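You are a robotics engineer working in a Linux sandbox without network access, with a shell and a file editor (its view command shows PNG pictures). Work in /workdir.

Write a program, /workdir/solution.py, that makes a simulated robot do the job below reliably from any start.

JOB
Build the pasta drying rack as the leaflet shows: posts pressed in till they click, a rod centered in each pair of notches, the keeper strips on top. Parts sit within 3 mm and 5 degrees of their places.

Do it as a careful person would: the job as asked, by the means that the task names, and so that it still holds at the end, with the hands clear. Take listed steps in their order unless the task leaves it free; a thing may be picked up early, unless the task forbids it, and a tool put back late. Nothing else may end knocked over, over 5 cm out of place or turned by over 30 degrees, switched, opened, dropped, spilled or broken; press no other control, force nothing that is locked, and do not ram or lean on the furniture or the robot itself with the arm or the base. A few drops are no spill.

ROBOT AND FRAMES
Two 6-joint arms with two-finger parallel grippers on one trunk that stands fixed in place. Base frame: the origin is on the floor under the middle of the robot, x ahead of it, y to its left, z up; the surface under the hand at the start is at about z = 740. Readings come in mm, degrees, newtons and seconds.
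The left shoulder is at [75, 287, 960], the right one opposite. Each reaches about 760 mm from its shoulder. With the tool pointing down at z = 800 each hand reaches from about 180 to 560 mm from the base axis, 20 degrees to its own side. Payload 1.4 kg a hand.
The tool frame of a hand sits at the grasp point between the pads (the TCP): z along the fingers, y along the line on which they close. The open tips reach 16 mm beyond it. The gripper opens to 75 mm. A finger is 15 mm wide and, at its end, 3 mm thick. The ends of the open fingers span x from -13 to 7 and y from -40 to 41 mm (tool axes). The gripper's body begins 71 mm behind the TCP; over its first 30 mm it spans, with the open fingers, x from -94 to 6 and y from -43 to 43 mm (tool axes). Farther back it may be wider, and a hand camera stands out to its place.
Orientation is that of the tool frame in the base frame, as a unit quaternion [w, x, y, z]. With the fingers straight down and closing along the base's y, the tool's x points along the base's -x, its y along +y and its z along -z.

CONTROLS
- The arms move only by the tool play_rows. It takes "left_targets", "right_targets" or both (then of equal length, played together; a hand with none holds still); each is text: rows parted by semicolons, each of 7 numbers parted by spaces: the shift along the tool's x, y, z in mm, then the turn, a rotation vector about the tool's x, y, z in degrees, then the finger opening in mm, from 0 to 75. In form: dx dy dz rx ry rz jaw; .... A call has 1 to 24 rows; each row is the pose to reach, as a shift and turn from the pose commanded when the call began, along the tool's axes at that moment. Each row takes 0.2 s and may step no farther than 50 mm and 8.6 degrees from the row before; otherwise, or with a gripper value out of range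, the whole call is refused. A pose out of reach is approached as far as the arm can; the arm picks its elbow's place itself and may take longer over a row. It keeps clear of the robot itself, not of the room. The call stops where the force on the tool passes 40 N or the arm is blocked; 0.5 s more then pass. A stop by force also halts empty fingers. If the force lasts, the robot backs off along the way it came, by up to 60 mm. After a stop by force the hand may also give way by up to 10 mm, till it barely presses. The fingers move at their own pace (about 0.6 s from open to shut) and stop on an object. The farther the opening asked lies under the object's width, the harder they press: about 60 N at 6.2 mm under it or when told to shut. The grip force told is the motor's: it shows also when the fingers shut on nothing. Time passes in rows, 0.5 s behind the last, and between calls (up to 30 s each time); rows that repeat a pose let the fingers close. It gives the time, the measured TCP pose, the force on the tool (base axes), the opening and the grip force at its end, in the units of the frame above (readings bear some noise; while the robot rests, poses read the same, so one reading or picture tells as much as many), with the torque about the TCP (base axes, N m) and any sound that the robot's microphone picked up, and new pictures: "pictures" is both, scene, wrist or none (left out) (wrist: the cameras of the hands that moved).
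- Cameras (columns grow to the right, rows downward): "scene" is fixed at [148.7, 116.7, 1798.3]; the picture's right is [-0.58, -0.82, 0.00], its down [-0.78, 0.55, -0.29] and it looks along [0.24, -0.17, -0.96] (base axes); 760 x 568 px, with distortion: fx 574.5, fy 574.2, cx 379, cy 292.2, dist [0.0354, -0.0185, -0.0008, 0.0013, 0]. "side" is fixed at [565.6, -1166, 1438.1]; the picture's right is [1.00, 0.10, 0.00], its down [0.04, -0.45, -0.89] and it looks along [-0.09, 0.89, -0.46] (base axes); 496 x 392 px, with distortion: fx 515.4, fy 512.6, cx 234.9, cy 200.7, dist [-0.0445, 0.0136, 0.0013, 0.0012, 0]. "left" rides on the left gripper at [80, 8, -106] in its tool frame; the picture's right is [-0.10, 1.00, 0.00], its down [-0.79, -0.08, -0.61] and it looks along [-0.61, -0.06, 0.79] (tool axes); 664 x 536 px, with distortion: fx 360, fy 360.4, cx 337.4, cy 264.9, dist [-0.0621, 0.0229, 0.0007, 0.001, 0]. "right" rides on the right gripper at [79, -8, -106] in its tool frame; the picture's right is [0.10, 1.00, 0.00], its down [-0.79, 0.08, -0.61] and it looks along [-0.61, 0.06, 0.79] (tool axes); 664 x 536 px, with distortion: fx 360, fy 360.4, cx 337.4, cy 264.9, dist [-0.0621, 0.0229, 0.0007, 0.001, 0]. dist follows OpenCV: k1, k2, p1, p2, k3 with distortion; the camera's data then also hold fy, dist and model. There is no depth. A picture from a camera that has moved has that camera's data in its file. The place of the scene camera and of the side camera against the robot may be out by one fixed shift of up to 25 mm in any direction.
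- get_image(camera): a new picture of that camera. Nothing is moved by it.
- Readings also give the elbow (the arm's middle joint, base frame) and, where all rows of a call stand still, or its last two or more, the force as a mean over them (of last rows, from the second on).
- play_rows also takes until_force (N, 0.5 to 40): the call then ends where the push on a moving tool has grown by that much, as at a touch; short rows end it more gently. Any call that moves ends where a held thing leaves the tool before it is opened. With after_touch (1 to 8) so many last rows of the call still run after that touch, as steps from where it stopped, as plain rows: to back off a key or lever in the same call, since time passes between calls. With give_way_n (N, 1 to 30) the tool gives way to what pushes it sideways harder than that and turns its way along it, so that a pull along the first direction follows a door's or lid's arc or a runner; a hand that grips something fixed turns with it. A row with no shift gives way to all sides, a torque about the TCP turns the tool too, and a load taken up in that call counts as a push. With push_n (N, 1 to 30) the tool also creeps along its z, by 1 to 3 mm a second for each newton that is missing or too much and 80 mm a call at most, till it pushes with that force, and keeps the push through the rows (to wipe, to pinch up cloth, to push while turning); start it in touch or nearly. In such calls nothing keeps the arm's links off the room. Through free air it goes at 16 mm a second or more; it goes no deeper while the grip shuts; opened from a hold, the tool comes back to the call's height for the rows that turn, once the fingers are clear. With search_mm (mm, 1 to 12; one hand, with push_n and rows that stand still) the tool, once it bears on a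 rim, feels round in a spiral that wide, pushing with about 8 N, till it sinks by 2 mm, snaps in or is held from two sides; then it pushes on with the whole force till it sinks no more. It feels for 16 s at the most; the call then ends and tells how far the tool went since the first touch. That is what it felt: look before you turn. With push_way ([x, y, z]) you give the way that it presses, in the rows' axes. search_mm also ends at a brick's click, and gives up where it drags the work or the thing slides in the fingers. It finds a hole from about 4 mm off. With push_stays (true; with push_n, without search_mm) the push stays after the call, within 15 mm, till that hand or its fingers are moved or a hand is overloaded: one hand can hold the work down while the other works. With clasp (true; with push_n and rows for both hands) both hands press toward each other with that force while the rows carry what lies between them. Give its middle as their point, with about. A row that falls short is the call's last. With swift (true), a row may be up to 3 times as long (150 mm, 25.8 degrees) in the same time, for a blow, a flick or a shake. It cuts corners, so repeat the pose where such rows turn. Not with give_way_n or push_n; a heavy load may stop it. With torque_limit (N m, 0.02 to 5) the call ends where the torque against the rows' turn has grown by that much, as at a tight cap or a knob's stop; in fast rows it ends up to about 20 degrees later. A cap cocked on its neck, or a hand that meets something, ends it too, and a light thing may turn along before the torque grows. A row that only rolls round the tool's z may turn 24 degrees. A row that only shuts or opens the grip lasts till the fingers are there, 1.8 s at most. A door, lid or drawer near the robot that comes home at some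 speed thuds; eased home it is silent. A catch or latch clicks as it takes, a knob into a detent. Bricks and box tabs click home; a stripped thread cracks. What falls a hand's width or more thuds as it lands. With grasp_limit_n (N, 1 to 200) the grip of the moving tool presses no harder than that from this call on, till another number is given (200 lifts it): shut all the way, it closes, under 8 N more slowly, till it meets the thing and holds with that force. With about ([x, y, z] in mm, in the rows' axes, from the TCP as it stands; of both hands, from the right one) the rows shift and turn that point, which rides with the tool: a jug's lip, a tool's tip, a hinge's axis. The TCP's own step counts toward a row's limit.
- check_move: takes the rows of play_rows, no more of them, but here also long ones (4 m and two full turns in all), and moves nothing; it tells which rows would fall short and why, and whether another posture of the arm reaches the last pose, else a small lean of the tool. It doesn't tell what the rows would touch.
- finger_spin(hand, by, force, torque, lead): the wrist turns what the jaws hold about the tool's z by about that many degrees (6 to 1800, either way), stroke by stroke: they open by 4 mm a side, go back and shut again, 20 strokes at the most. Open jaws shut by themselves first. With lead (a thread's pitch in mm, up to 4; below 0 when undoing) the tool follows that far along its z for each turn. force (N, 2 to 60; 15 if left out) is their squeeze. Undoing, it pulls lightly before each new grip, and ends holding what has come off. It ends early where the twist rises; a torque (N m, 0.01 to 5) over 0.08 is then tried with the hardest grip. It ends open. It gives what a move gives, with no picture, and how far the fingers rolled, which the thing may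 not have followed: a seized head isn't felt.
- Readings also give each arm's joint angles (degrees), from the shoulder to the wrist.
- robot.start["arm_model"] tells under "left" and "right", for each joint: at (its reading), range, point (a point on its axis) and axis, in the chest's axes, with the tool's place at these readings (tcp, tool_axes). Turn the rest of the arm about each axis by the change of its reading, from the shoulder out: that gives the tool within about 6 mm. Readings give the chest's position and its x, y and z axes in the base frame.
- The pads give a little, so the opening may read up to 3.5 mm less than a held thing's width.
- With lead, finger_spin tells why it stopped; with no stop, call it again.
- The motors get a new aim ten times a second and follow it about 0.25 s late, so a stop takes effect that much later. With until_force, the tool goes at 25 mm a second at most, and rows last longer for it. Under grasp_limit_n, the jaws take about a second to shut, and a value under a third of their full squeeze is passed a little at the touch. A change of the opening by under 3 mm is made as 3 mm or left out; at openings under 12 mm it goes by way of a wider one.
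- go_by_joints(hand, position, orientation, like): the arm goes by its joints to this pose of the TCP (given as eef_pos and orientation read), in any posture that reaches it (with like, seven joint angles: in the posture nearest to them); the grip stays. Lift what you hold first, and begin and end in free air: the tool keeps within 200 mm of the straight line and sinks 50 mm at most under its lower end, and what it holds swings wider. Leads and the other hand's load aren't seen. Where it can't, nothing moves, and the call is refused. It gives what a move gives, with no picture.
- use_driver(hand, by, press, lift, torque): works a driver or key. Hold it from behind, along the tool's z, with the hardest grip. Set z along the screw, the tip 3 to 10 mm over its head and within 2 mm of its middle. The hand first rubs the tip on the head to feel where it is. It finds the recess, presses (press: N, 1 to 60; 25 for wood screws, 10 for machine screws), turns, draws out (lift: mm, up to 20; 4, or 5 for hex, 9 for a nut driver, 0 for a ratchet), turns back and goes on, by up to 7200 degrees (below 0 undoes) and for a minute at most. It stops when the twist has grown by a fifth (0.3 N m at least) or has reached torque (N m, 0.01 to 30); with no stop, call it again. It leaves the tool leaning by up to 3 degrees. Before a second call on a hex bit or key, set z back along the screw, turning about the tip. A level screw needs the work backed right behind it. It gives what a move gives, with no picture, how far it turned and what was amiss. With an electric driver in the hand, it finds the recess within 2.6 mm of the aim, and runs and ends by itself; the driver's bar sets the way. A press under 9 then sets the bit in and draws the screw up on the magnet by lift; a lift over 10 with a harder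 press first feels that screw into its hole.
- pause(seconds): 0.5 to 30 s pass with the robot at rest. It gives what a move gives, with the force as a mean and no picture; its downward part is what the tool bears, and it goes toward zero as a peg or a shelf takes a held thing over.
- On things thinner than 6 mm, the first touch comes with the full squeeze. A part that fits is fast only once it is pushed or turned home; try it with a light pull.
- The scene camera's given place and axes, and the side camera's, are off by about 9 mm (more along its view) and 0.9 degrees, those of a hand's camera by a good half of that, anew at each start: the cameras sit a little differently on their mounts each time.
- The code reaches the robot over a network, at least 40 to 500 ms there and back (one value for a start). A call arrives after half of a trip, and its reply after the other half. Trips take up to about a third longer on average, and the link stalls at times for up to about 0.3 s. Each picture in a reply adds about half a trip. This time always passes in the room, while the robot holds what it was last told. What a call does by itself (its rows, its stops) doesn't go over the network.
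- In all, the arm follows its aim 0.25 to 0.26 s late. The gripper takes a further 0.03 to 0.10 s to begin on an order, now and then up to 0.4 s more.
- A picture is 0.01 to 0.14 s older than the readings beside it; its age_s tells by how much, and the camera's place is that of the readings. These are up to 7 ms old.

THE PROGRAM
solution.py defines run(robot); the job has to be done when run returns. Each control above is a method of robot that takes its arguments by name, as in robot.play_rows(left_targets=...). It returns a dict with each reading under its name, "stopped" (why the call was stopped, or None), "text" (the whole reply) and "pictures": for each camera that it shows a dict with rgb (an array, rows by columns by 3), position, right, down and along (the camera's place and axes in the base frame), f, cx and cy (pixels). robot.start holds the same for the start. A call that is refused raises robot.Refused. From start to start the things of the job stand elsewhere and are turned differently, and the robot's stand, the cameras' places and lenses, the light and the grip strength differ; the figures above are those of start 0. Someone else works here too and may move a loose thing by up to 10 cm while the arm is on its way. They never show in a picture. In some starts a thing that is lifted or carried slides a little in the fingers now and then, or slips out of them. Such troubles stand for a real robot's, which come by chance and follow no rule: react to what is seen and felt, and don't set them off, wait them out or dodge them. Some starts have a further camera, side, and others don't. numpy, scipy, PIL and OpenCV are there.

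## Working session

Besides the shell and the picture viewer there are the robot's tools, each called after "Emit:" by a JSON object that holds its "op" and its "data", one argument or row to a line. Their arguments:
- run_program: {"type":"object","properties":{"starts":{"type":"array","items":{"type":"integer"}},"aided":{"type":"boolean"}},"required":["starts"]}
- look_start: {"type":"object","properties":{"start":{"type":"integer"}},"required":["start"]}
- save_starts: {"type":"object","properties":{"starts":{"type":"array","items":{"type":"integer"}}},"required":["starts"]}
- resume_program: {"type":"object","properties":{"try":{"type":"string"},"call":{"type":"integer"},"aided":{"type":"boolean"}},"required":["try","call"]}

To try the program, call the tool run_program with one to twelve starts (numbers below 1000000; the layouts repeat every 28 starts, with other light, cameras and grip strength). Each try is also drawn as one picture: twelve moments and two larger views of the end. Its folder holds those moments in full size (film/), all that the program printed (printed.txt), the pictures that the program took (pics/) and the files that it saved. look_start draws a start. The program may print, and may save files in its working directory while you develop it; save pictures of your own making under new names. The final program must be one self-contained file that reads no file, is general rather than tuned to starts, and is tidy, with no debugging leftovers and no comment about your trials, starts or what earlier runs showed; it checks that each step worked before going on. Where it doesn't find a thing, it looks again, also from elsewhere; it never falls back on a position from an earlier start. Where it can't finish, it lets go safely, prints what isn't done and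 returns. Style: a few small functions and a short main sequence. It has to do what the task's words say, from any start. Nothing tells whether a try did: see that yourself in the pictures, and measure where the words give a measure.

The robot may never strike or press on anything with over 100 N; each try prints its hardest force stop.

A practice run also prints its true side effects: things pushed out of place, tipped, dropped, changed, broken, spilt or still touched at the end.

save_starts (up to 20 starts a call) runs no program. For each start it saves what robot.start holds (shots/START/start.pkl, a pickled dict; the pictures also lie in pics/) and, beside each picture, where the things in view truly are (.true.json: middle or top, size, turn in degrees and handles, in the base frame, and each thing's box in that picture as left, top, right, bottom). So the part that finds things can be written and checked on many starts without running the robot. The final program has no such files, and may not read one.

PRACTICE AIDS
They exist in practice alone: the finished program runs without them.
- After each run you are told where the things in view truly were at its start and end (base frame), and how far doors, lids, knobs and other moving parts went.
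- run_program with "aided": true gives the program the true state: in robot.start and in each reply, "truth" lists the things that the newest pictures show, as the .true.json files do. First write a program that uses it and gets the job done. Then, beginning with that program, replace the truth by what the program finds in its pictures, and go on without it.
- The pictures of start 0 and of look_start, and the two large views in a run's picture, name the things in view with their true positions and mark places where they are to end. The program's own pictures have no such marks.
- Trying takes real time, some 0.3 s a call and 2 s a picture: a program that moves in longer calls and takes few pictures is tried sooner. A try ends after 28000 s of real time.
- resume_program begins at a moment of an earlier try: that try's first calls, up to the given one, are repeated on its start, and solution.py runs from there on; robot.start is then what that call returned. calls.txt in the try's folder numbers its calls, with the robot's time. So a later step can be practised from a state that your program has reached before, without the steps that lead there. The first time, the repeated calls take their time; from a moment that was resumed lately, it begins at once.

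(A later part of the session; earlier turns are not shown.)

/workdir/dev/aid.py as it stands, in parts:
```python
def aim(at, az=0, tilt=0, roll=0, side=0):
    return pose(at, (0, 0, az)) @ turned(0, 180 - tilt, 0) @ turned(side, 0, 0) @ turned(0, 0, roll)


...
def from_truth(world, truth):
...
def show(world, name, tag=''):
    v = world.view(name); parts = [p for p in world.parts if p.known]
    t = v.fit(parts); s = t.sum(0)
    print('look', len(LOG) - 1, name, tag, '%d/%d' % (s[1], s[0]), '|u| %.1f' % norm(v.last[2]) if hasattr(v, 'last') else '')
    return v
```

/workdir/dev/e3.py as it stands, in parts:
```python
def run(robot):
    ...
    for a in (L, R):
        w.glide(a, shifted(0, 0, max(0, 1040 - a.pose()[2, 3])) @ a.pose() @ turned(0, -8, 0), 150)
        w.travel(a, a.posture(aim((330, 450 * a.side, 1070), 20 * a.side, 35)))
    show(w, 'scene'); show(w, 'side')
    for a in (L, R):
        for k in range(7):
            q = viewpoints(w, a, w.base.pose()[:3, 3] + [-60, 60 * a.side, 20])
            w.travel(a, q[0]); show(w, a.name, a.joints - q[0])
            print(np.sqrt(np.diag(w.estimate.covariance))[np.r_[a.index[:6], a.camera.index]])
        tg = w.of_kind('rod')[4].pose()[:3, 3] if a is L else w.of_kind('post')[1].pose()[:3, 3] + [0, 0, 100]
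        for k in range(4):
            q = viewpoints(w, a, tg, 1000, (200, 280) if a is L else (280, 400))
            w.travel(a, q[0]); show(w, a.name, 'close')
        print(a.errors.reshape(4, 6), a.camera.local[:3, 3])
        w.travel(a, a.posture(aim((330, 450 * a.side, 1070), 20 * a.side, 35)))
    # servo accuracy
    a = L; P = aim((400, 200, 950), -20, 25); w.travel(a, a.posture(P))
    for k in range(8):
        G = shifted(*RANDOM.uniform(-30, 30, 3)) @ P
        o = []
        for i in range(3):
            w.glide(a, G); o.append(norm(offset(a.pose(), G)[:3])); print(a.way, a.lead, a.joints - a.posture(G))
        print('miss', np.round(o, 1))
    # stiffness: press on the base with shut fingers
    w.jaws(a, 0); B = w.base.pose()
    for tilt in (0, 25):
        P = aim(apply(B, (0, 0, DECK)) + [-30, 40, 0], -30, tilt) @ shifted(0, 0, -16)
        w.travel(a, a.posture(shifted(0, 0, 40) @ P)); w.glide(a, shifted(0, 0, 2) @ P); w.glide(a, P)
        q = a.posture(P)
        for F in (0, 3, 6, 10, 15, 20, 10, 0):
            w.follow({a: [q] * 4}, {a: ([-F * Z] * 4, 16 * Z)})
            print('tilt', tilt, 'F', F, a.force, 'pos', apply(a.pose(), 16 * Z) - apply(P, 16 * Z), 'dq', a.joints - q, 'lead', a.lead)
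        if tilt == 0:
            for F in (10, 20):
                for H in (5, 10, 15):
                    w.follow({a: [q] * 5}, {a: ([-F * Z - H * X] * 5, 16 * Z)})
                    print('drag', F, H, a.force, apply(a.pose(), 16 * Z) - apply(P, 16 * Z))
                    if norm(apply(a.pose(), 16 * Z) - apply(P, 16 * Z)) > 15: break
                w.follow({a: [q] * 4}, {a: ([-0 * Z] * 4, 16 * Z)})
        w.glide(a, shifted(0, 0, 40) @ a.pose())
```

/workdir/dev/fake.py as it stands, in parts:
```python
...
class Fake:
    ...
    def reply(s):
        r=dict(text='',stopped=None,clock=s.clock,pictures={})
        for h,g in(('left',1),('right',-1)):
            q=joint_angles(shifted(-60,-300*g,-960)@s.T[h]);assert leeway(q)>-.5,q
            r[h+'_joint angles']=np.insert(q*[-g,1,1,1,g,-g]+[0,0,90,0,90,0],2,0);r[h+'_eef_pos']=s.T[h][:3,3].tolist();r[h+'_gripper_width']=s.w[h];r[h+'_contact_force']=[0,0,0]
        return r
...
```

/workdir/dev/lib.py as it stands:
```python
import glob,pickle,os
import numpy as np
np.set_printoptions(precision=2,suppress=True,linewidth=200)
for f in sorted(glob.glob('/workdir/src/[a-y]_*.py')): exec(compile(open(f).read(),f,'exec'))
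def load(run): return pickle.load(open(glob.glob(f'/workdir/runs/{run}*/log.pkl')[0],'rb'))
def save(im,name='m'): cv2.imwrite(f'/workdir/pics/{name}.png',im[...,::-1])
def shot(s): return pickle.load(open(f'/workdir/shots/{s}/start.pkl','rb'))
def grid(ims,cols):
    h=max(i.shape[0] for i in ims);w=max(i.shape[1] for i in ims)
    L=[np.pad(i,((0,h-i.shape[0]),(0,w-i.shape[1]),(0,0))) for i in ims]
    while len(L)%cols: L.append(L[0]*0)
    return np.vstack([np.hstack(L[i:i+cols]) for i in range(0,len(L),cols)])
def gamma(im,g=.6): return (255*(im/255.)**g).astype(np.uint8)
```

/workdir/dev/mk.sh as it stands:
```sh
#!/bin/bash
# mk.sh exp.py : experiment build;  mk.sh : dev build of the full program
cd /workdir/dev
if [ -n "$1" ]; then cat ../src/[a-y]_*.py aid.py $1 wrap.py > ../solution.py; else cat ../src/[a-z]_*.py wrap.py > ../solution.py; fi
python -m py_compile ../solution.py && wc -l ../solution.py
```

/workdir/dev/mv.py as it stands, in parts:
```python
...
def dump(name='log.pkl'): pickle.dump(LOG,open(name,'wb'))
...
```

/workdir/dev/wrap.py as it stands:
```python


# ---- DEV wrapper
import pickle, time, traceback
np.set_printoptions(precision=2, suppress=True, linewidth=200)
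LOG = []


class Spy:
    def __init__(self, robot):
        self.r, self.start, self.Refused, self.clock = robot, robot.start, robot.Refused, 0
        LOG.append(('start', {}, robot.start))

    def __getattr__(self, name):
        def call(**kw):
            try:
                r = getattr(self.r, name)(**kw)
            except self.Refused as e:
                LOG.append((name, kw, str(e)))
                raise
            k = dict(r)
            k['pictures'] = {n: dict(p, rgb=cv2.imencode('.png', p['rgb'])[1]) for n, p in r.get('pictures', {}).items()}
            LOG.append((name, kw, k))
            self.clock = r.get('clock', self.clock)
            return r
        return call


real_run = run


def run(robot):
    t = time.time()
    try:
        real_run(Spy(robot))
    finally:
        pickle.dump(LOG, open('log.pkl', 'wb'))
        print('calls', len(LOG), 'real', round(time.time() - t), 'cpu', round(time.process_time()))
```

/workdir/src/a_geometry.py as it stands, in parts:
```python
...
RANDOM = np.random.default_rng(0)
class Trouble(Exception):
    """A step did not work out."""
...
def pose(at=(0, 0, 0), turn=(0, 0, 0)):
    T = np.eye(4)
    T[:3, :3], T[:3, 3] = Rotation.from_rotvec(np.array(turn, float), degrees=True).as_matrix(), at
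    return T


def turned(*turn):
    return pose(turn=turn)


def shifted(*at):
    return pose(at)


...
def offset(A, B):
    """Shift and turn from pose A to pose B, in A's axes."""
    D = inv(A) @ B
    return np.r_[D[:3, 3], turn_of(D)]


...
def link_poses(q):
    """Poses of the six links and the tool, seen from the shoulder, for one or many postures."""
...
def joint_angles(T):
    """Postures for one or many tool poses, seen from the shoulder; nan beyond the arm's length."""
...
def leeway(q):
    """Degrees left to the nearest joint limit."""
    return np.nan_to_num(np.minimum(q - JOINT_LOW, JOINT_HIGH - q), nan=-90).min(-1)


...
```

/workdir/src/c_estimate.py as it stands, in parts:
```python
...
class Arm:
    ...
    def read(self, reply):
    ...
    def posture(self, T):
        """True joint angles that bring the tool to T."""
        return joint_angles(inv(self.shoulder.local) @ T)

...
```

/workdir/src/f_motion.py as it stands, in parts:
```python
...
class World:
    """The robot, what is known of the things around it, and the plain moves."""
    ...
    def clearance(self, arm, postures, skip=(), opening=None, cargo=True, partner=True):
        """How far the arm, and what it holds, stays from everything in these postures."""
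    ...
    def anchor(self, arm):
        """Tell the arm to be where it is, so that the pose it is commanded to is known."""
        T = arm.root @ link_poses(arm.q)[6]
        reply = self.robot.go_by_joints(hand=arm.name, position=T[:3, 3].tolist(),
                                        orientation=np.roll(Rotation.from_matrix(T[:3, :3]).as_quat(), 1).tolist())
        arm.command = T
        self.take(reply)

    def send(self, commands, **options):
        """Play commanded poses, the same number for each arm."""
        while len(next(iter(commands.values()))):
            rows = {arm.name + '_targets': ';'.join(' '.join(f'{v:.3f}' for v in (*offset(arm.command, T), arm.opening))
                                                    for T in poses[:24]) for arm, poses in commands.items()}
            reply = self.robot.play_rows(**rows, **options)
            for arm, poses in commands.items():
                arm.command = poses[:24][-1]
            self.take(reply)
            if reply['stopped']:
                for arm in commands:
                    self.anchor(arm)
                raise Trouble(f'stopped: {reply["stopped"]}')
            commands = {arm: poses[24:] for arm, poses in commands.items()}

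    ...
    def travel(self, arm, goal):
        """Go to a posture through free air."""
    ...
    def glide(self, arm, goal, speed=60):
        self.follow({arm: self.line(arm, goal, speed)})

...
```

```bash
cd /workdir/dev; python - <<'E'
s=open('e3.py').read()
s=s.replace("'lead', a.lead)\n","'lead', a.lead)\n            if norm(a.force) > 1.5 * F + 8: break\n")
s=s.replace("            print(np.sqrt(np.diag(w.estimate.covariance))[np.r_[a.index[:6], a.camera.index]])\n","")
s=s.replace("; print(a.way, a.lead, a.joints - a.posture(G))","")
open('e3.py','w').write(s)
E
./mk.sh e3.py
```

```text
921 ../solution.py
```

Emit:
{"op": "run_program", "data": {
  "starts": [1,8],
  "aided": true
}}

```text
start 1: the program ran to its end; ended at 200 s after 114 calls; force stops 0; side effects: none; picture: runs/007_start1/film.png
truly, at the start (base frame, mm): pasta rack base middle [443.0, 60.0, 753.0], turned -89.0 degrees; notched rail middle [315.0, 38.0, 751.0], turned -89.0 degrees; keeper strip middle [399.0, -185.0, 746.0], turned -2.0 degrees; notched rail middle [241.0, 37.0, 751.0], turned -90.0 degrees; keeper strip middle [477.0, -275.0, 746.0], turned -7.0 degrees; drying rod middle [233.0, 422.0, 758.0], turned -85.0 degrees; drying rod middle [268.0, 426.0, 758.0], turned -85.0 degrees; drying rod middle [303.0, 429.0, 758.0], turned -85.0 degrees; drying rod middle [338.0, 432.0, 758.0], turned -85.0 degrees; drying rod middle [370.0, 435.0, 758.0], turned -85.0 degrees; drying rod middle [407.0, 438.0, 758.0], turned -85.0 degrees; drying rod middle [442.0, 442.0, 758.0], turned -85.0 degrees; drying rod middle [475.0, 445.0, 758.0], turned -85.0 degrees; drying rod middle [512.0, 448.0, 758.0], turned -85.0 degrees; rack post middle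 [266.0, -367.0, 872.0], turned -95.0 degrees; rack post middle [336.0, -373.0, 872.0], turned -95.0 degrees
truly, at the end (base frame, mm): pasta rack base middle [443.0, 60.0, 753.0], turned -89.0 degrees; notched rail middle [315.0, 38.0, 751.0], turned -89.0 degrees; keeper strip middle [399.0, -185.0, 746.0], turned -2.0 degrees; notched rail middle [233.0, 38.0, 751.0], turned -93.0 degrees; keeper strip middle [477.0, -275.0, 746.0], turned -7.0 degrees; drying rod middle [233.0, 422.0, 758.0], turned -85.0 degrees; drying rod middle [268.0, 426.0, 758.0], turned -85.0 degrees; drying rod middle [303.0, 429.0, 758.0], turned -85.0 degrees; drying rod middle [338.0, 432.0, 758.0], turned -85.0 degrees; drying rod middle [370.0, 435.0, 758.0], turned -85.0 degrees; drying rod middle [407.0, 438.0, 758.0], turned -85.0 degrees; drying rod middle [442.0, 442.0, 758.0], turned -85.0 degrees; drying rod middle [475.0, 445.0, 758.0], turned -85.0 degrees; drying rod middle [512.0, 448.0, 758.0], turned -85.0 degrees; rack post middle [266.0, -367.0, 872.0], turned -95.0 degrees; rack post middle [336.0, -373.0, 872.0], turned -95.0 degrees
 0.8 2.2]
miss [4.2 2.2 1. ]
miss [0.9 0.8 3. ]
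miss [2.9 2.1 2.4]
miss [0.9 1.2 1.3]
tilt 0 F 0 [-2.33  1.93  0.31] pos [-0.89  0.85 -0.13] dq [ 0.03 -0.    0.08  0.15  0.    0.11] lead [-0.18  0.71 -0.48  0.52  0.4  -0.41]
tilt 0 F 3 [-2.32  1.92  4.41] pos [-0.25  0.4  -1.97] dq [-0.03  0.38 -0.15  0.03  0.13  0.02] lead [-0.13  1.12  0.12 -1.37  0.33 -0.31]
tilt 0 F 6 [ 3.79 -1.44  3.95] pos [-0.25 -0.01 -1.9 ] dq [-0.05  0.38 -0.17  0.02  0.08 -0.09] lead [-0.13  0.43  1.33 -2.16 -0.37 -0.2 ]
tilt 0 F 10 [ 3.04 -1.07  8.28] pos [-0.46 -0.36 -2.31] dq [-0.16  0.43 -0.15 -0.05  0.16 -0.03] lead [-0.08  1.42  1.81 -3.17 -0.38  0.37]
tilt 0 F 15 [ 1.67 -1.92 12.1 ] pos [-0.75 -0.09 -3.55] dq [-0.14  0.52 -0.   -0.25  0.15 -0.03] lead [ 0.29  2.63  2.29 -4.31 -0.29  0.38]
tilt 0 F 20 [ 5.22 -3.92 16.34] pos [-0.99  0.04 -4.38] dq [-0.1   0.55  0.16 -0.45  0.05 -0.03] lead [ 0.25  3.91  2.76 -4.15 -0.12  0.4 ]
tilt 0 F 10 [-3.17  1.62  4.96] pos [-0.92  0.01 -2.41] dq [-0.15  0.26  0.16 -0.25  0.15  0.07] lead [ 0.3   1.58  0.69 -1.66 -0.37  0.27]
tilt 0 F 0 [-2.04  0.97 -1.97] pos [-2.3   0.98  1.29] dq [-0.09  0.09 -0.34  0.99  0.08  0.02] lead [ 0.24 -0.77 -0.06 -0.26 -0.48 -0.32]
drag 10 5 [ 6.04 -2.97  7.5 ] [-14.06   1.52  -1.95]
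drag 10 10 [ 3.44 -0.72  5.21] [-39.97   7.75  -0.96]
drag 20 5 [ 5.07 -2.94 16.19] [-19.62   7.39  -3.98]
tilt 25 F 0 [-0.15 -0.76  1.56] pos [ 0.19 -1.    1.27] dq [-0.11 -0.12 -0.17  0.23 -0.02  0.1 ] lead [ 0.26  0.84  0.57 -0.77 -0.38  0.2 ]
tilt 25 F 3 [ 0.75 -0.45  5.17] pos [-0.46 -1.17  0.58] dq [-0.12 -0.06 -0.09  0.14 -0.13 -0.06] lead [ 0.27  1.56  1.02  0.36 -0.25 -0.23]
tilt 25 F 6 [ 0.09 -1.    7.31] pos [-0.8  -0.76  0.06] dq [-0.09 -0.01 -0.04  0.14 -0.16  0.1 ] lead [0.24 2.29 1.5  1.48 0.62 0.22]
tilt 25 F 10 [-1.47 -1.22 10.93] pos [-1.62 -0.69 -1.22] dq [-0.08  0.15  0.05  0.04 -0.3   0.04] lead [ 0.23  3.18  2.12  3.08  0.8  -0.3 ]
tilt 25 F 15 [ 1.55 -2.4  11.12] pos [-2.67 -0.64 -1.28] dq [-0.16  0.13  0.02  0.32 -0.29  0.04] lead [ 0.31  3.03  3.03  4.68  0.84 -0.29]
tilt 25 F 20 [ 2.98 -2.8  14.85] pos [-4.62 -0.49 -2.92] dq [-0.24  0.17  0.41  0.01 -0.38 -0.07] lead [ 0.39  4.29  3.52  6.88  0.98 -0.17]
tilt 25 F 10 [-3.52  1.21  4.71] pos [-1.13 -0.58 -0.05] dq [-0.03 -0.11  0.2  -0.1  -0.28 -0.01] lead [0.18 1.95 1.16 3.23 0.78 0.34]
tilt 25 F 0 [-2.34  1.19  1.23] pos [-1.93  1.28  1.65] dq [-0.01 -0.25 -0.36  1.33  0.03  0.1 ] lead [ 0.16  0.96 -0.04 -0.58  0.37  0.2 ]
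calls 115 real 206 cpu 13

start 8: the program ran to its end; ended at 249 s after 113 calls; force stops 0; side effects: none; picture: runs/007_start8/film.png
truly, at the start (base frame, mm): pasta rack base middle [457.0, 60.0, 753.0], turned 80.0 degrees; notched rail middle [295.0, 53.0, 751.0], turned -88.0 degrees; keeper strip middle [424.0, -184.0, 746.0], turned 3.0 degrees; notched rail middle [236.0, 57.0, 751.0], turned -88.0 degrees; keeper strip middle [405.0, -237.0, 746.0], turned -1.0 degrees; drying rod middle [244.0, 370.0, 758.0], turned -84.0 degrees; drying rod middle [279.0, 374.0, 758.0], turned -84.0 degrees; drying rod middle [313.0, 377.0, 758.0], turned -84.0 degrees; drying rod middle [348.0, 381.0, 758.0], turned -84.0 degrees; drying rod middle [381.0, 384.0, 758.0], turned -84.0 degrees; drying rod middle [418.0, 388.0, 758.0], turned -84.0 degrees; drying rod middle [453.0, 392.0, 758.0], turned -84.0 degrees; drying rod middle [485.0, 395.0, 758.0], turned -84.0 degrees; drying rod middle [522.0, 399.0, 758.0], turned -84.0 degrees; rack post middle [365.0, -313.0, 872.0], turned -110.0 degrees; rack post middle [431.0, -337.0, 872.0], turned -110.0 degrees
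truly, at the end (base frame, mm): pasta rack base middle [462.0, 59.0, 753.0], turned 80.0 degrees; notched rail middle [295.0, 53.0, 751.0], turned -88.0 degrees; keeper strip middle [424.0, -184.0, 746.0], turned 3.0 degrees; notched rail middle [236.0, 57.0, 751.0], turned -88.0 degrees; keeper strip middle [405.0, -237.0, 746.0], turned -1.0 degrees; drying rod middle [244.0, 370.0, 758.0], turned -84.0 degrees; drying rod middle [279.0, 374.0, 758.0], turned -84.0 degrees; drying rod middle [313.0, 377.0, 758.0], turned -84.0 degrees; drying rod middle [348.0, 381.0, 758.0], turned -84.0 degrees; drying rod middle [381.0, 384.0, 758.0], turned -84.0 degrees; drying rod middle [418.0, 388.0, 758.0], turned -84.0 degrees; drying rod middle [453.0, 392.0, 758.0], turned -84.0 degrees; drying rod middle [485.0, 395.0, 758.0], turned -84.0 degrees; drying rod middle [522.0, 399.0, 758.0], turned -84.0 degrees; rack post middle [365.0, -313.0, 872.0], turned -110.0 degrees; rack post middle [431.0, -337.0, 872.0], turned -110.0 degrees
9 -1.55 -0.48] pos [1.36 0.28 0.39] dq [ 0.2   0.01 -0.14 -0.04 -0.17 -0.06] lead [-0.35 -0.71  0.54 -0.56  0.57 -0.25]
tilt 0 F 3 [ 3.97 -1.57  2.21] pos [ 1.21 -0.01  0.08] dq [ 0.15  0.05 -0.15 -0.07 -0.16 -0.06] lead [-0.3   0.11  0.95 -1.33  0.56 -0.25]
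tilt 0 F 6 [ 1.07 -0.46  4.3 ] pos [ 0.89  0.39 -0.25] dq [ 0.17  0.08 -0.11 -0.05 -0.15 -0.05] lead [-0.32  0.94  1.31 -0.89  0.57 -0.24]
tilt 0 F 10 [ 5.81 -2.9   8.4 ] pos [ 0.77  0.4  -0.55] dq [ 0.17  0.04  0.03 -0.18 -0.15 -0.06] lead [-0.32  2.13  1.71 -1.81  0.58 -0.23]
tilt 0 F 15 [ 6.57 -3.53 14.2 ] pos [ 0.81  0.7  -1.05] dq [ 0.22  0.04  0.17 -0.34 -0.17 -0.06] lead [-0.37  3.57  2.24 -2.98  0.63 -0.22]
tilt 0 F 20 [-3.93  2.11 15.97] pos [ 0.54  0.27 -1.47] dq [ 0.13  0.22 -0.06 -0.16 -0.16  0.06] lead [-0.28  4.82  2.28 -4.49  0.64  0.28]
tilt 0 F 10 [ 1.77 -0.53  7.58] pos [ 1.09  0.4  -0.58] dq [ 0.18  0.1  -0.07 -0.15 -0.15  0.06] lead [-0.33  2.07  0.96 -1.84  0.58 -0.33]
tilt 0 F 0 [ 5.04 -2.65 -1.54] pos [-0.41  1.2   1.05] dq [ 0.18 -0.07 -0.07  0.37 -0.15  0.06] lead [-0.33 -0.63  0.47  0.25  0.54 -0.35]
drag 10 5 [ 3.57  0.95 11.21] [-5.77  0.85 -0.73]
drag 10 10 [ 4.55 -1.15  6.86] [-41.38   7.23   1.06]
drag 20 5 [ 6.89 -3.56 17.71] [-2.66 -1.57 -2.57]
drag 20 10 [ 9.4  -2.51 18.56] [-10.88  -0.67  -2.58]
drag 20 15 [ 8.5  -1.16 16.26] [-52.28   4.98  -0.15]
tilt 25 F 0 [-1.02  1.08  4.28] pos [0.44 0.73 2.17] dq [ 0.16 -0.28 -0.18  0.5  -0.07 -0.14] lead [-0.31  0.98  0.58 -1.1   0.46  0.44]
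tilt 25 F 3 [-0.91  1.14  7.03] pos [0.16 0.65 1.9 ] dq [ 0.11 -0.25 -0.15  0.48 -0.05 -0.04] lead [-0.26  1.81  1.1   0.02  0.48  0.34]
tilt 25 F 6 [-0.37  1.21 10.98] pos [-0.38  0.35  1.6 ] dq [-0.1  -0.25 -0.08  0.43  0.29 -0.03] lead [-0.1   2.67  1.57  1.17  0.2   0.35]
tilt 25 F 10 [-0.93  0.17 15.11] pos [-1.49 -0.03  1.11] dq [-0.21 -0.41  0.41 -0.06  0.26 -0.04] lead [ 0.36  3.98  1.83  3.18 -0.54  0.36]
tilt 25 F 15 [-1.76 -0.06 17.33] pos [-1.35  0.89  0.66] dq [-0.05 -0.34  0.38 -0.    0.14  0.06] lead [ 0.2   5.34  1.92  5.01 -0.36  0.27]
tilt 25 F 20 [-2.07  0.66 21.06] pos [-3.11  1.64 -0.22] dq [-0.09 -0.28  0.37  0.4   0.16  0.16] lead [ 0.24  6.7   2.84  6.5  -0.32 -0.41]
tilt 25 F 10 [-2.34  1.47 12.69] pos [-0.59 -0.01  1.37] dq [-0.06 -0.37  0.29 -0.08  0.03  0.05] lead [ 0.21  3.94  1.09  3.2  -0.32 -0.33]
tilt 25 F 0 [-5.19  2.91  1.67] pos [0.69 0.63 2.2 ] dq [ 0.08 -0.44  0.22 -0.1   0.08  0.06] lead [ 0.11  1.14 -0.62  0.7  -0.49 -0.36]
calls 114 real 244 cpu 13
```

```bash
cd /workdir/dev; head -44 ../runs/007_start1/printed.txt; grep -E "look|miss" ../runs/007_start8/printed.txt | cut -c1-100; cat >> lib.py <<'E'
def pics(run):
    L=load(run);out=[]
    for i,(n,kw,r) in enumerate(L):
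        if isinstance(r,dict):
            for c,p in r.get('pictures',{}).items():
                if p['rgb'].ndim<3: p['rgb']=cv2.imdecode(p['rgb'],1)
                out.append((i,c,p))
    return out
E
python - <<'E'
from lib import *
P=[p for p in pics('007_start1') if p[0]>0]
print([(i,c) for i,c,p in P])
save(grid([P[k][2]['rgb'][:330] for k in (9,10,11,12,20,21,22,23)],2))
E
```

```text
look 7 scene  1365/1571 |u| 3.8
look 8 side  946/1064 |u| 2.7
look 10 left [ 0.2   0.2  -0.43  0.47  0.24 -0.14] 715/806 |u| 2.9
look 12 left [-0.18 -0.3   0.5   0.03  0.09 -0.16] 1330/1423 |u| 2.7
look 14 left [-0.06  0.17  0.19 -0.24  0.14 -0.16] 1038/1096 |u| 2.5
look 16 left [ 0.07  0.14  0.   -0.13 -0.13 -0.38] 614/659 |u| 1.5
look 18 left [-0.12  0.56 -0.34  0.02  0.05  0.29] 737/810 |u| 2.2
look 20 left [-0.27  0.19 -0.35  0.5  -0.2  -0.21] 822/841 |u| 3.3
look 22 left [ 0.39  0.01  0.16  0.03 -0.52  0.12] 1436/1837 |u| 3.8
look 24 left close 982/988 |u| 1.9
look 26 left close 1059/1059 |u| 2.5
look 28 left close 1309/1324 |u| 2.2
look 30 left close 1110/1134 |u| 1.3
[[ 0.06  0.35  0.46  4.36 -0.25  3.19]
 [ 0.    0.28  0.04  0.57  0.25 -0.01]
 [-0.19 -0.04 -0.   -0.05 -0.03 -0.03]
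 [ 0.01  0.   -0.01 -0.   -0.01  0.  ]] [  82.31    4.7  -108.38]
look 34 right [-0.47  0.04 -0.09  0.01  0.03  0.06] 927/1003 |u| 2.6
look 36 right [-0.19 -0.3   0.6  -0.05  0.1  -0.47] 642/653 |u| 2.4
look 38 right [ 0.14 -0.02  0.17  0.06 -0.19  0.04] 708/742 |u| 2.3
look 40 right [ 0.13  0.44 -1.13  0.42 -0.11 -0.11] 888/941 |u| 3.1
look 42 right [ -7.13   2.    -5.97   2.65  13.06 -15.34] 1003/1107 |u| 4.3
look 44 right [ -6.37  18.71 -23.12  21.8    6.03  -4.47] 691/783 |u| 4.9
look 46 right [ -8.4   28.34 -35.96  26.57   6.26   8.59] 1038/1180 |u| 3.6
look 48 right close 1037/1173 |u| 1.5
look 51 right close 874/960 |u| 6.8
look 54 right close 334/391 |u| 1.3
look 57 right close 325/597 |u| 2.8
[[-0.82 -0.07  1.14  0.84  4.67  2.12]
 [ 0.    0.47 -0.06  0.8   0.36  0.03]
 [-0.11 -0.05 -0.03  0.02 -0.02 -0.07]
 [ 0.03  0.03  0.01 -0.    0.07 -0.  ]] [ 78.15  -7.03 -96.48]
miss [1.2 1.8 1.4]
miss [1.8 1.1 0.6]
miss [3.1 1.9 1.8]
miss [0.2 0.8 2.2]
miss [4.2 2.2 1. ]
miss [0.9 0.8 3. ]
miss [2.9 2.1 2.4]
miss [0.9 1.2 1.3]
tilt 0 F 0 [-2.33  1.93  0.31] pos [-0.89  0.85 -0.13] dq [ 0.03 -0.    0.08  0.15  0.    0.11] lead [-0.18  0.71 -0.48  0.52  0.4  -0.41]
tilt 0 F 3 [-2.32  1.92  4.41] pos [-0.25  0.4  -1.97] dq [-0.03  0.38 -0.15  0.03  0.13  0.02] lead [-0.13  1.12  0.12 -1.37  0.33 -0.31]
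tilt 0 F 6 [ 3.79 -1.44  3.95] pos [-0.25 -0.01 -1.9 ] dq [-0.05  0.38 -0.17  0.02  0.08 -0.09] lead [-0.13  0.43  1.33 -2.16 -0.37 -0.2 ]
tilt 0 F 10 [ 3.04 -1.07  8.28] pos [-0.46 -0.36 -2.31] dq [-0.16  0.43 -0.15 -0.05  0.16 -0.03] lead [-0.08  1.42  1.81 -3.17 -0.38  0.37]
look 7 scene  1376/1550 |u| 3.7
look 8 side  725/790 |u| 2.3
look 10 left [ 0.34 -0.19  0.32 -0.73 -0.43  0.43] 1608/1684 |u| 2.1
look 12 left [-0.07  0.12 -0.09  0.15  0.34  0.4 ] 562/606 |u| 2.4
look 14 left [ 0.01  0.27 -0.33  0.3   0.29 -0.14] 800/849 |u| 3.5
look 16 left [ 0.04 -0.2  -0.06  0.08  0.4   0.04] 1454/1547 |u| 2.4
look 18 left [ 0.2  -0.23 -0.27  0.34 -0.23  0.29] 665/718 |u| 3.1
look 20 left [-0.02  0.38 -0.04  0.11 -0.08 -0.39] 686/744 |u| 2.3
look 22 left [-0.12  0.19 -0.22 -0.05  0.34  0.17] 907/994 |u| 1.6
look 24 left close 1094/1120 |u| 2.4
look 26 left close 1022/1030 |u| 3.3
look 28 left close 1264/1306 |u| 2.3
look 31 left close 929/937 |u| 2.9
look 34 right [-0.29  0.22  0.35 -0.42  0.06 -0.17] 925/978 |u| 2.0
look 36 right [-0.11 -0.27  0.54 -0.18  0.07 -0.24] 640/683 |u| 3.7
look 38 right [ 0.22  0.11 -0.14  0.02  0.09  0.24] 858/929 |u| 1.8
look 40 right [-0.12 -0.2   0.62 -0.19  0.1  -0.05] 861/904 |u| 1.9
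look 42 right [ 0.02 -0.04  0.16  0.06  0.03  0.13] 1151/1213 |u| 3.4
look 44 right [ 0.11  0.49 -0.15 -0.28 -0.06  0.07] 663/709 |u| 1.1
look 46 right [ 0.03  0.39 -0.7   0.28 -0.06  0.01] 863/891 |u| 1.4
look 48 right close 428/489 |u| 3.5
look 50 right close 602/699 |u| 2.9
look 53 right close 901/1005 |u| 2.0
look 55 right close 807/890 |u| 1.8
miss [1.5 1.3 1.3]
miss [4.1 4.3 3.4]
miss [1.  0.9 1.1]
miss [2.2 1.8 1. ]
miss [1.7 1.3 1.2]
miss [1.2 1.3 1.7]
miss [2.8 1.8 0.7]
miss [3.6 1.3 1. ]
[(7, 'scene'), (8, 'side'), (10, 'left'), (12, 'left'), (14, 'left'), (16, 'left'), (18, 'left'), (20, 'left'), (22, 'left'), (24, 'left'), (26, 'left'), (28, 'left'), (30, 'left'), (34, 'right'), (36, 'right'), (38, 'right'), (40, 'right'), (42, 'right'), (44, 'right'), (46, 'right'), (48, 'right'), (51, 'right'), (54, 'right'), (57, 'right')]
```

View /workdir/pics/m.png

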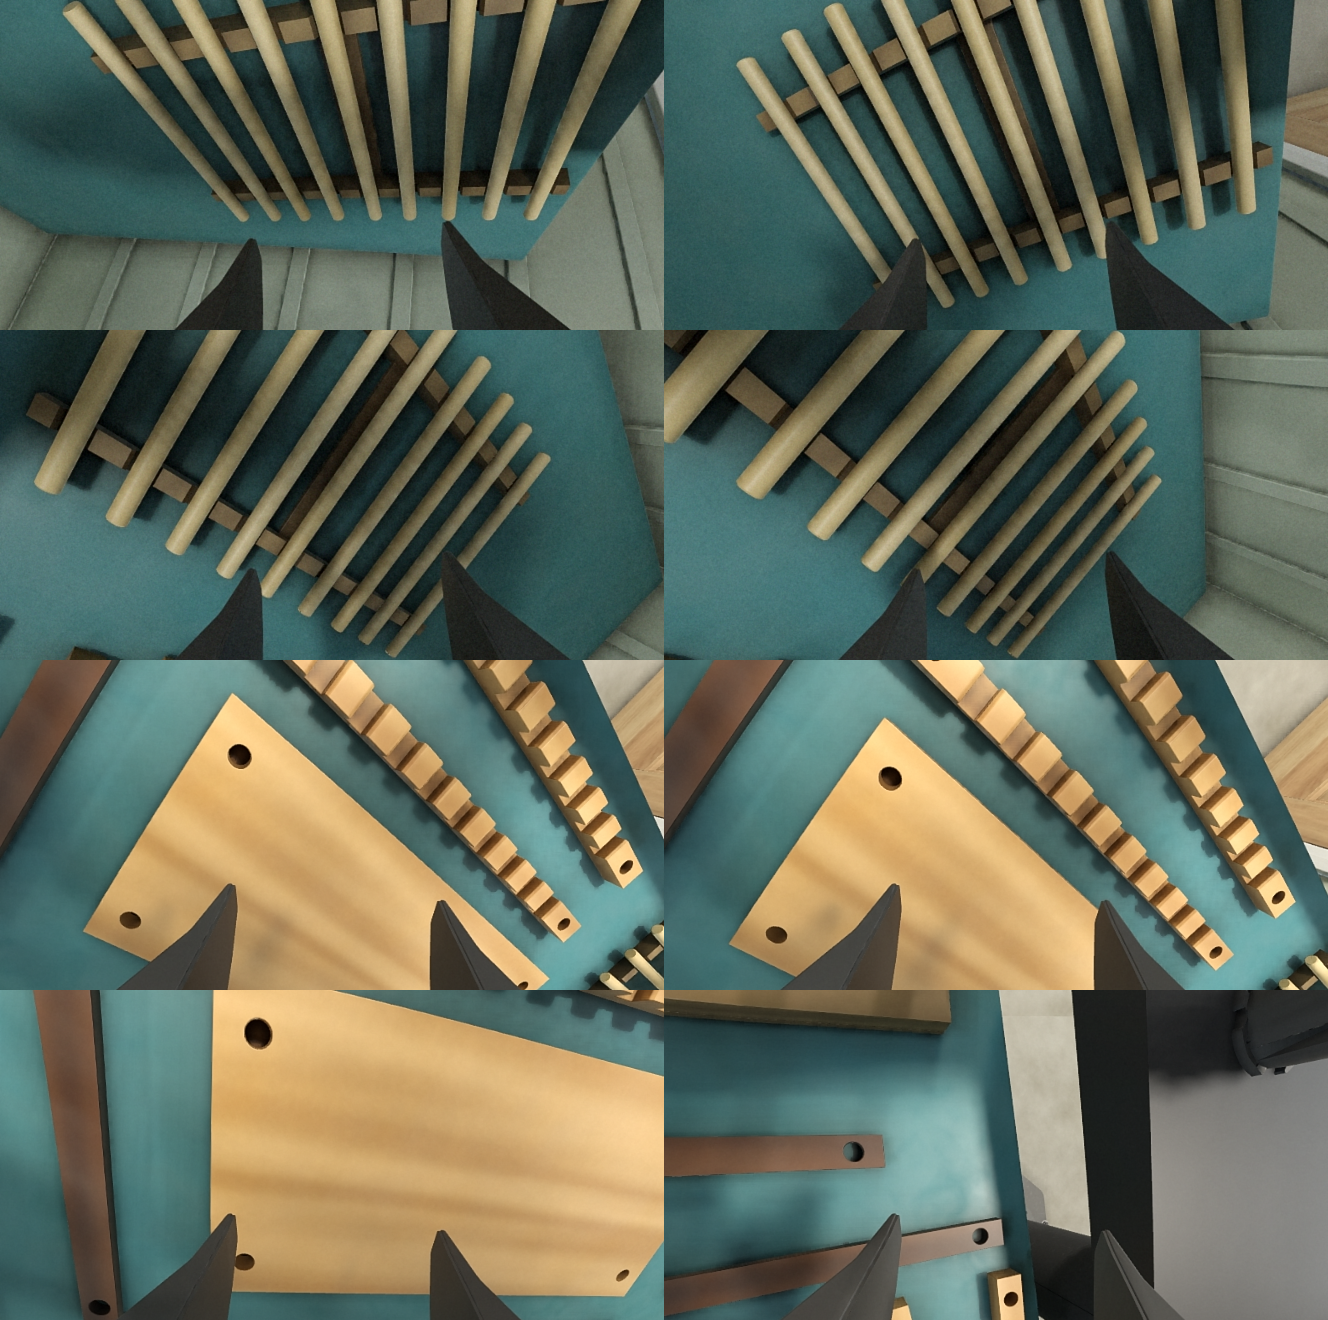

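```bash
cd /workdir/dev; cat > rp.py <<'E'
from lib import *
def qread(r,h):
    g=1 if h=='left' else -1
    return (np.delete(r[h+'_joint angles'],2)-[0,0,90,0,90,0])*[-g,1,1,1,g,-g]
def extra(r): return [l for l in r['text'].split('\n') if not l.startswith(('left_','right_','chest','clock')) and 'allow a turn' not in l]
def commands(L):
    cmd={}
    for i,(n,kw,r) in enumerate(L):
        if n=='go_by_joints':
            T=shifted(*kw['position']);T[:3,:3]=Rotation.from_quat(np.roll(kw['orientation'],-1)).as_matrix();cmd[kw['hand']]=T
        if n=='play_rows':
            for h in('left','right'):
                if h+'_targets' in kw:
                    R=np.array([x.split() for x in kw[h+'_targets'].split(';')],float);P=np.array([cmd[h]@pose(x[:3],x[3:6]) for x in R]);cmd[h]=P[-1]
                    yield i,h,joint_angles(shifted(-60,-300*(1 if h=='left' else -1),-960)@P),P,r
E
python - <<'E'
from rp import *
L=load('007_start1')
for i,h,Q,P,r in commands(L):
    if 36<i<45: print(i,len(Q),'%.1f'%r['clock'],Q[-1],qread(r,h),P[-1][:3,3],r[h+'_eef_pos'],r[h+'_contact_force'],extra(r))
    if i==41: print(np.c_[Q,P[:,:3,3]])
print([(i,extra(r)) for i,(n,k,r) in enumerate(L) if 'text' in r and n!='get_image' and i and any(extra(r))][:8])
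print([(n,round(r['clock'],1)) for n,k,r in L[:8] if 'clock' in r])
E
```

```text
37 6 76.0 [ 55.48  16.94   9.92  41.91 -13.81 -19.63] [ 55.8  17.6   9.7  42.6 -14.4 -19.3] [324.41 -10.95 924.19] [322.9, -12.2, 920.9] [1.0, 3.3, 0.0] []
39 13 80.0 [ 29.46  58.3  -45.43  79.43  19.19  13.4 ] [ 29.8  58.  -46.1  79.3  18.7  13. ] [415.74 -25.21 876.79] [418.3, -23.1, 880.2] [-0.5, 0.9, 0.8] []
41 18 84.1 [ 73.67  47.63 -10.73  64.04 -61.26 107.62] [ 66.4  50.3 -17.1  67.3 -47.8  92. ] [299.74  71.41 848.95] [315.1, 49.9, 829.5] [2.2, 8.6, -1.3] ["right hand out of reach, approached as far as the arm can: row 14 (row 14: the arm would meet the robot's body; short by 8.0 mm and 5.0 degrees)"]
[[ 31.41  57.07 -44.78  78.25  16.17  15.79 413.26 -16.57 879.97]
 [ 34.28  56.43 -42.46  77.29  10.9   22.04 401.9   -9.23 871.83]
 [ 37.16  55.79 -40.14  76.32   5.64  28.29 391.1   -2.53 864.16]
 [ 40.03  55.15 -37.83  75.35   0.37  34.54 380.91   3.57 857.04]
 [ 42.91  54.5  -35.51  74.39  -4.9   40.79 371.4    9.17 850.53]
 [ 45.78  53.86 -33.19  73.42 -10.16  47.03 362.61  14.36 844.75]
 [ 48.66  53.22 -30.88  72.46 -15.43  53.28 354.55  19.26 839.8 ]
 [ 51.53  52.58 -28.56  71.49 -20.7   59.53 347.19  24.01 835.82]
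 [ 54.41  51.93 -26.24  70.52 -25.97  65.78 340.49  28.77 832.92]
 [ 57.28  51.29 -23.93  69.56 -31.23  72.02 334.33  33.69 831.24]
 [ 60.16  50.65 -21.61  68.59 -36.5   78.27 328.56  38.94 830.87]
 [ 63.03  50.01 -19.3   67.62 -41.77  84.51 323.    44.65 831.92]
 [ 65.91  49.37 -16.98  66.66 -47.04  90.76 317.39  50.95 834.46]
 [ 68.78  48.73 -14.66  65.69 -52.3   97.01 311.46  57.92 838.52]
 [ 71.66  48.08 -12.35  64.72 -57.57 103.25 304.89  65.61 844.13]
 [ 73.1   47.76 -11.19  64.24 -60.2  106.38 301.26  69.72 847.5 ]
 [ 73.67  47.63 -10.73  64.04 -61.26 107.62 299.74  71.41 848.95]
 [ 73.67  47.63 -10.73  64.04 -61.26 107.62 299.74  71.41 848.95]]
43 13 88.1 [37.83 20.88 13.84 36.99 -3.   84.96] [32.  40.3 -9.7 59.5  2.6 80.9] [371.84 -13.5  885.12] [393.5, -32.2, 850.0] [3.8, 3.6, 0.3] []
[(41, ["right hand out of reach, approached as far as the arm can: row 14 (row 14: the arm would meet the robot's body; short by 8.0 mm and 5.0 degrees)"]), (45, ['right hand out of reach, approached as far as the arm can: row 16 (row 16: joint 4 at its end (1 is at the shoulder); short by 5.0 mm and 4.0 degrees)']), (47, ['right hand out of reach, approached as far as the arm can: row 1 (row 1: joint 4 at its end (1 is at the shoulder); short by 11.0 mm and 5.0 degrees)']), (49, ['right hand out of reach, approached as far as the arm can: row 1 (row 1: joint 4 at its end (1 is at the shoulder); short by 42.0 mm and 6.0 degrees)']), (52, ['right hand out of reach, approached as far as the arm can: row 1 (row 1: joint 4 at its end (1 is at the shoulder); short by 40.0 mm and 6.0 degrees)']), (55, ["right hand out of reach, approached as far as the arm can: row 11 (row 11: the arm would meet the robot's body; short by 6.0 mm and 2.0 degrees)"]), (56, ['right hand out of reach, approached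 as far as the arm can: row 8 (row 8: joint 4 at its end (1 is at the shoulder); short by 12.0 mm and 1.0 degrees)']), (58, ["right hand out of reach, approached as far as the arm can: row 5 (row 5: the arm would meet the robot's body; short by 14.0 mm and 5.0 degrees)"])]
[('start', 0.0), ('go_by_joints', 0.9), ('go_by_joints', 1.8), ('play_rows', 3.5), ('play_rows', 6.4), ('play_rows', 8.1), ('play_rows', 11.4)]
```

```bash
cd /workdir/src; python - <<'E'
s=open('f_motion.py').read()
s=s.replace('''            if reply['stopped']:
                for arm in commands:
                    self.anchor(arm)
                raise Trouble(f'stopped: {reply["stopped"]}')''','''            if reply['stopped'] or 'out of reach' in reply['text']:
                for arm in commands:
                    self.anchor(arm)
                raise Trouble(f'a move ended early: {reply["stopped"] or "out of reach"}')''')
open('f_motion.py','w').write(s)
E
cd ../dev; cat > e4.py <<'E'


def run(robot):
    w = World(robot); from_truth(w, robot.start['truth'])
    L, R = w.arms['left'], w.arms['right']
    for a in (L, R): w.anchor(a)
    for a in (L, R):
        w.glide(a, shifted(0, 0, max(0, 1040 - a.pose()[2, 3])) @ a.pose() @ turned(0, -8, 0), 150)
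        w.travel(a, a.posture(aim((330, 450 * a.side, 1070), 20 * a.side, 35)))
    show(w, 'scene'); show(w, 'side')
    out = []
    a = R
    for P in (aim((380, -50, 900), 40, 15), aim((420, -300, 1060), 0, 35), ):
        w.travel(a, a.posture(P)); q0 = joint_angles(inv(a.root) @ a.command)
        for k in range(130):
            while True:
                G = aim((RANDOM.uniform(50, 350), RANDOM.uniform(-600, 300), RANDOM.uniform(750, 1100)), RANDOM.uniform(-60, 90), RANDOM.uniform(-30, 70), RANDOM.uniform(-120, 120), RANDOM.uniform(-80, 80))
                q = joint_angles(inv(a.root) @ G)
                if leeway(q) > 2 and w.clearance(a, q, skip=w.parts + ['table'])[0] < 30: break
            Q = np.linspace(q0, q, 25)[1:]
            rows = ';'.join(' '.join(f'{v:.3f}' for v in (*offset(a.command, T), 75)) for T in a.root @ link_poses(Q)[6])
            try: out.append((Q, L.q, robot.check_move(right_targets=rows)['text']))
            except robot.Refused as e: print(e)
    pickle.dump(out, open('keep.pkl', 'wb'))
    print(out[0][2]); print(out[1][2])
E
./mk.sh e4.py
```

```text
900 ../solution.py
```

Emit:
{"op": "run_program", "data": {
  "starts": [8],
  "aided": true
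}}

```text
start 8: the program ran to its end; ended at 158 s after 270 calls; force stops 0; side effects: none; picture: runs/008_start8/film.png
truly, at the start (base frame, mm): pasta rack base middle [457.0, 60.0, 753.0], turned 80.0 degrees; notched rail middle [295.0, 53.0, 751.0], turned -88.0 degrees; keeper strip middle [424.0, -184.0, 746.0], turned 3.0 degrees; notched rail middle [236.0, 57.0, 751.0], turned -88.0 degrees; keeper strip middle [405.0, -237.0, 746.0], turned -1.0 degrees; drying rod middle [244.0, 370.0, 758.0], turned -84.0 degrees; drying rod middle [279.0, 374.0, 758.0], turned -84.0 degrees; drying rod middle [313.0, 377.0, 758.0], turned -84.0 degrees; drying rod middle [348.0, 381.0, 758.0], turned -84.0 degrees; drying rod middle [381.0, 384.0, 758.0], turned -84.0 degrees; drying rod middle [418.0, 388.0, 758.0], turned -84.0 degrees; drying rod middle [453.0, 392.0, 758.0], turned -84.0 degrees; drying rod middle [485.0, 395.0, 758.0], turned -84.0 degrees; drying rod middle [522.0, 399.0, 758.0], turned -84.0 degrees; rack post middle [365.0, -313.0, 872.0], turned -110.0 degrees; rack post middle [431.0, -337.0, 872.0], turned -110.0 degrees
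truly, at the end (base frame, mm): pasta rack base middle [457.0, 60.0, 753.0], turned 80.0 degrees; notched rail middle [295.0, 53.0, 751.0], turned -88.0 degrees; keeper strip middle [424.0, -184.0, 746.0], turned 3.0 degrees; notched rail middle [236.0, 57.0, 751.0], turned -88.0 degrees; keeper strip middle [405.0, -237.0, 746.0], turned -1.0 degrees; drying rod middle [244.0, 370.0, 758.0], turned -84.0 degrees; drying rod middle [279.0, 374.0, 758.0], turned -84.0 degrees; drying rod middle [313.0, 377.0, 758.0], turned -84.0 degrees; drying rod middle [348.0, 381.0, 758.0], turned -84.0 degrees; drying rod middle [381.0, 384.0, 758.0], turned -84.0 degrees; drying rod middle [418.0, 388.0, 758.0], turned -84.0 degrees; drying rod middle [453.0, 392.0, 758.0], turned -84.0 degrees; drying rod middle [485.0, 395.0, 758.0], turned -84.0 degrees; drying rod middle [522.0, 399.0, 758.0], turned -84.0 degrees; rack post middle [365.0, -313.0, 872.0], turned -110.0 degrees; rack post middle [431.0, -337.0, 872.0], turned -110.0 degrees
look 7 scene  1376/1550 |u| 3.7
look 8 side  727/792 |u| 2.2
right hand would fall short: row 19, 20, 21, 22, 23, 24 (row 19: the arm would meet the robot's body; short by 12.0 mm and 1.0 degrees; no clear posture reaches the last pose from here)
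right hand would fall short: row 17, 18, 19, 20, 21, 22, 23, 24 (row 17: the arm would meet the robot's body; short by 10.0 mm and 3.0 degrees; no clear posture reaches the last pose from here)
calls 271 real 148 cpu 4
```

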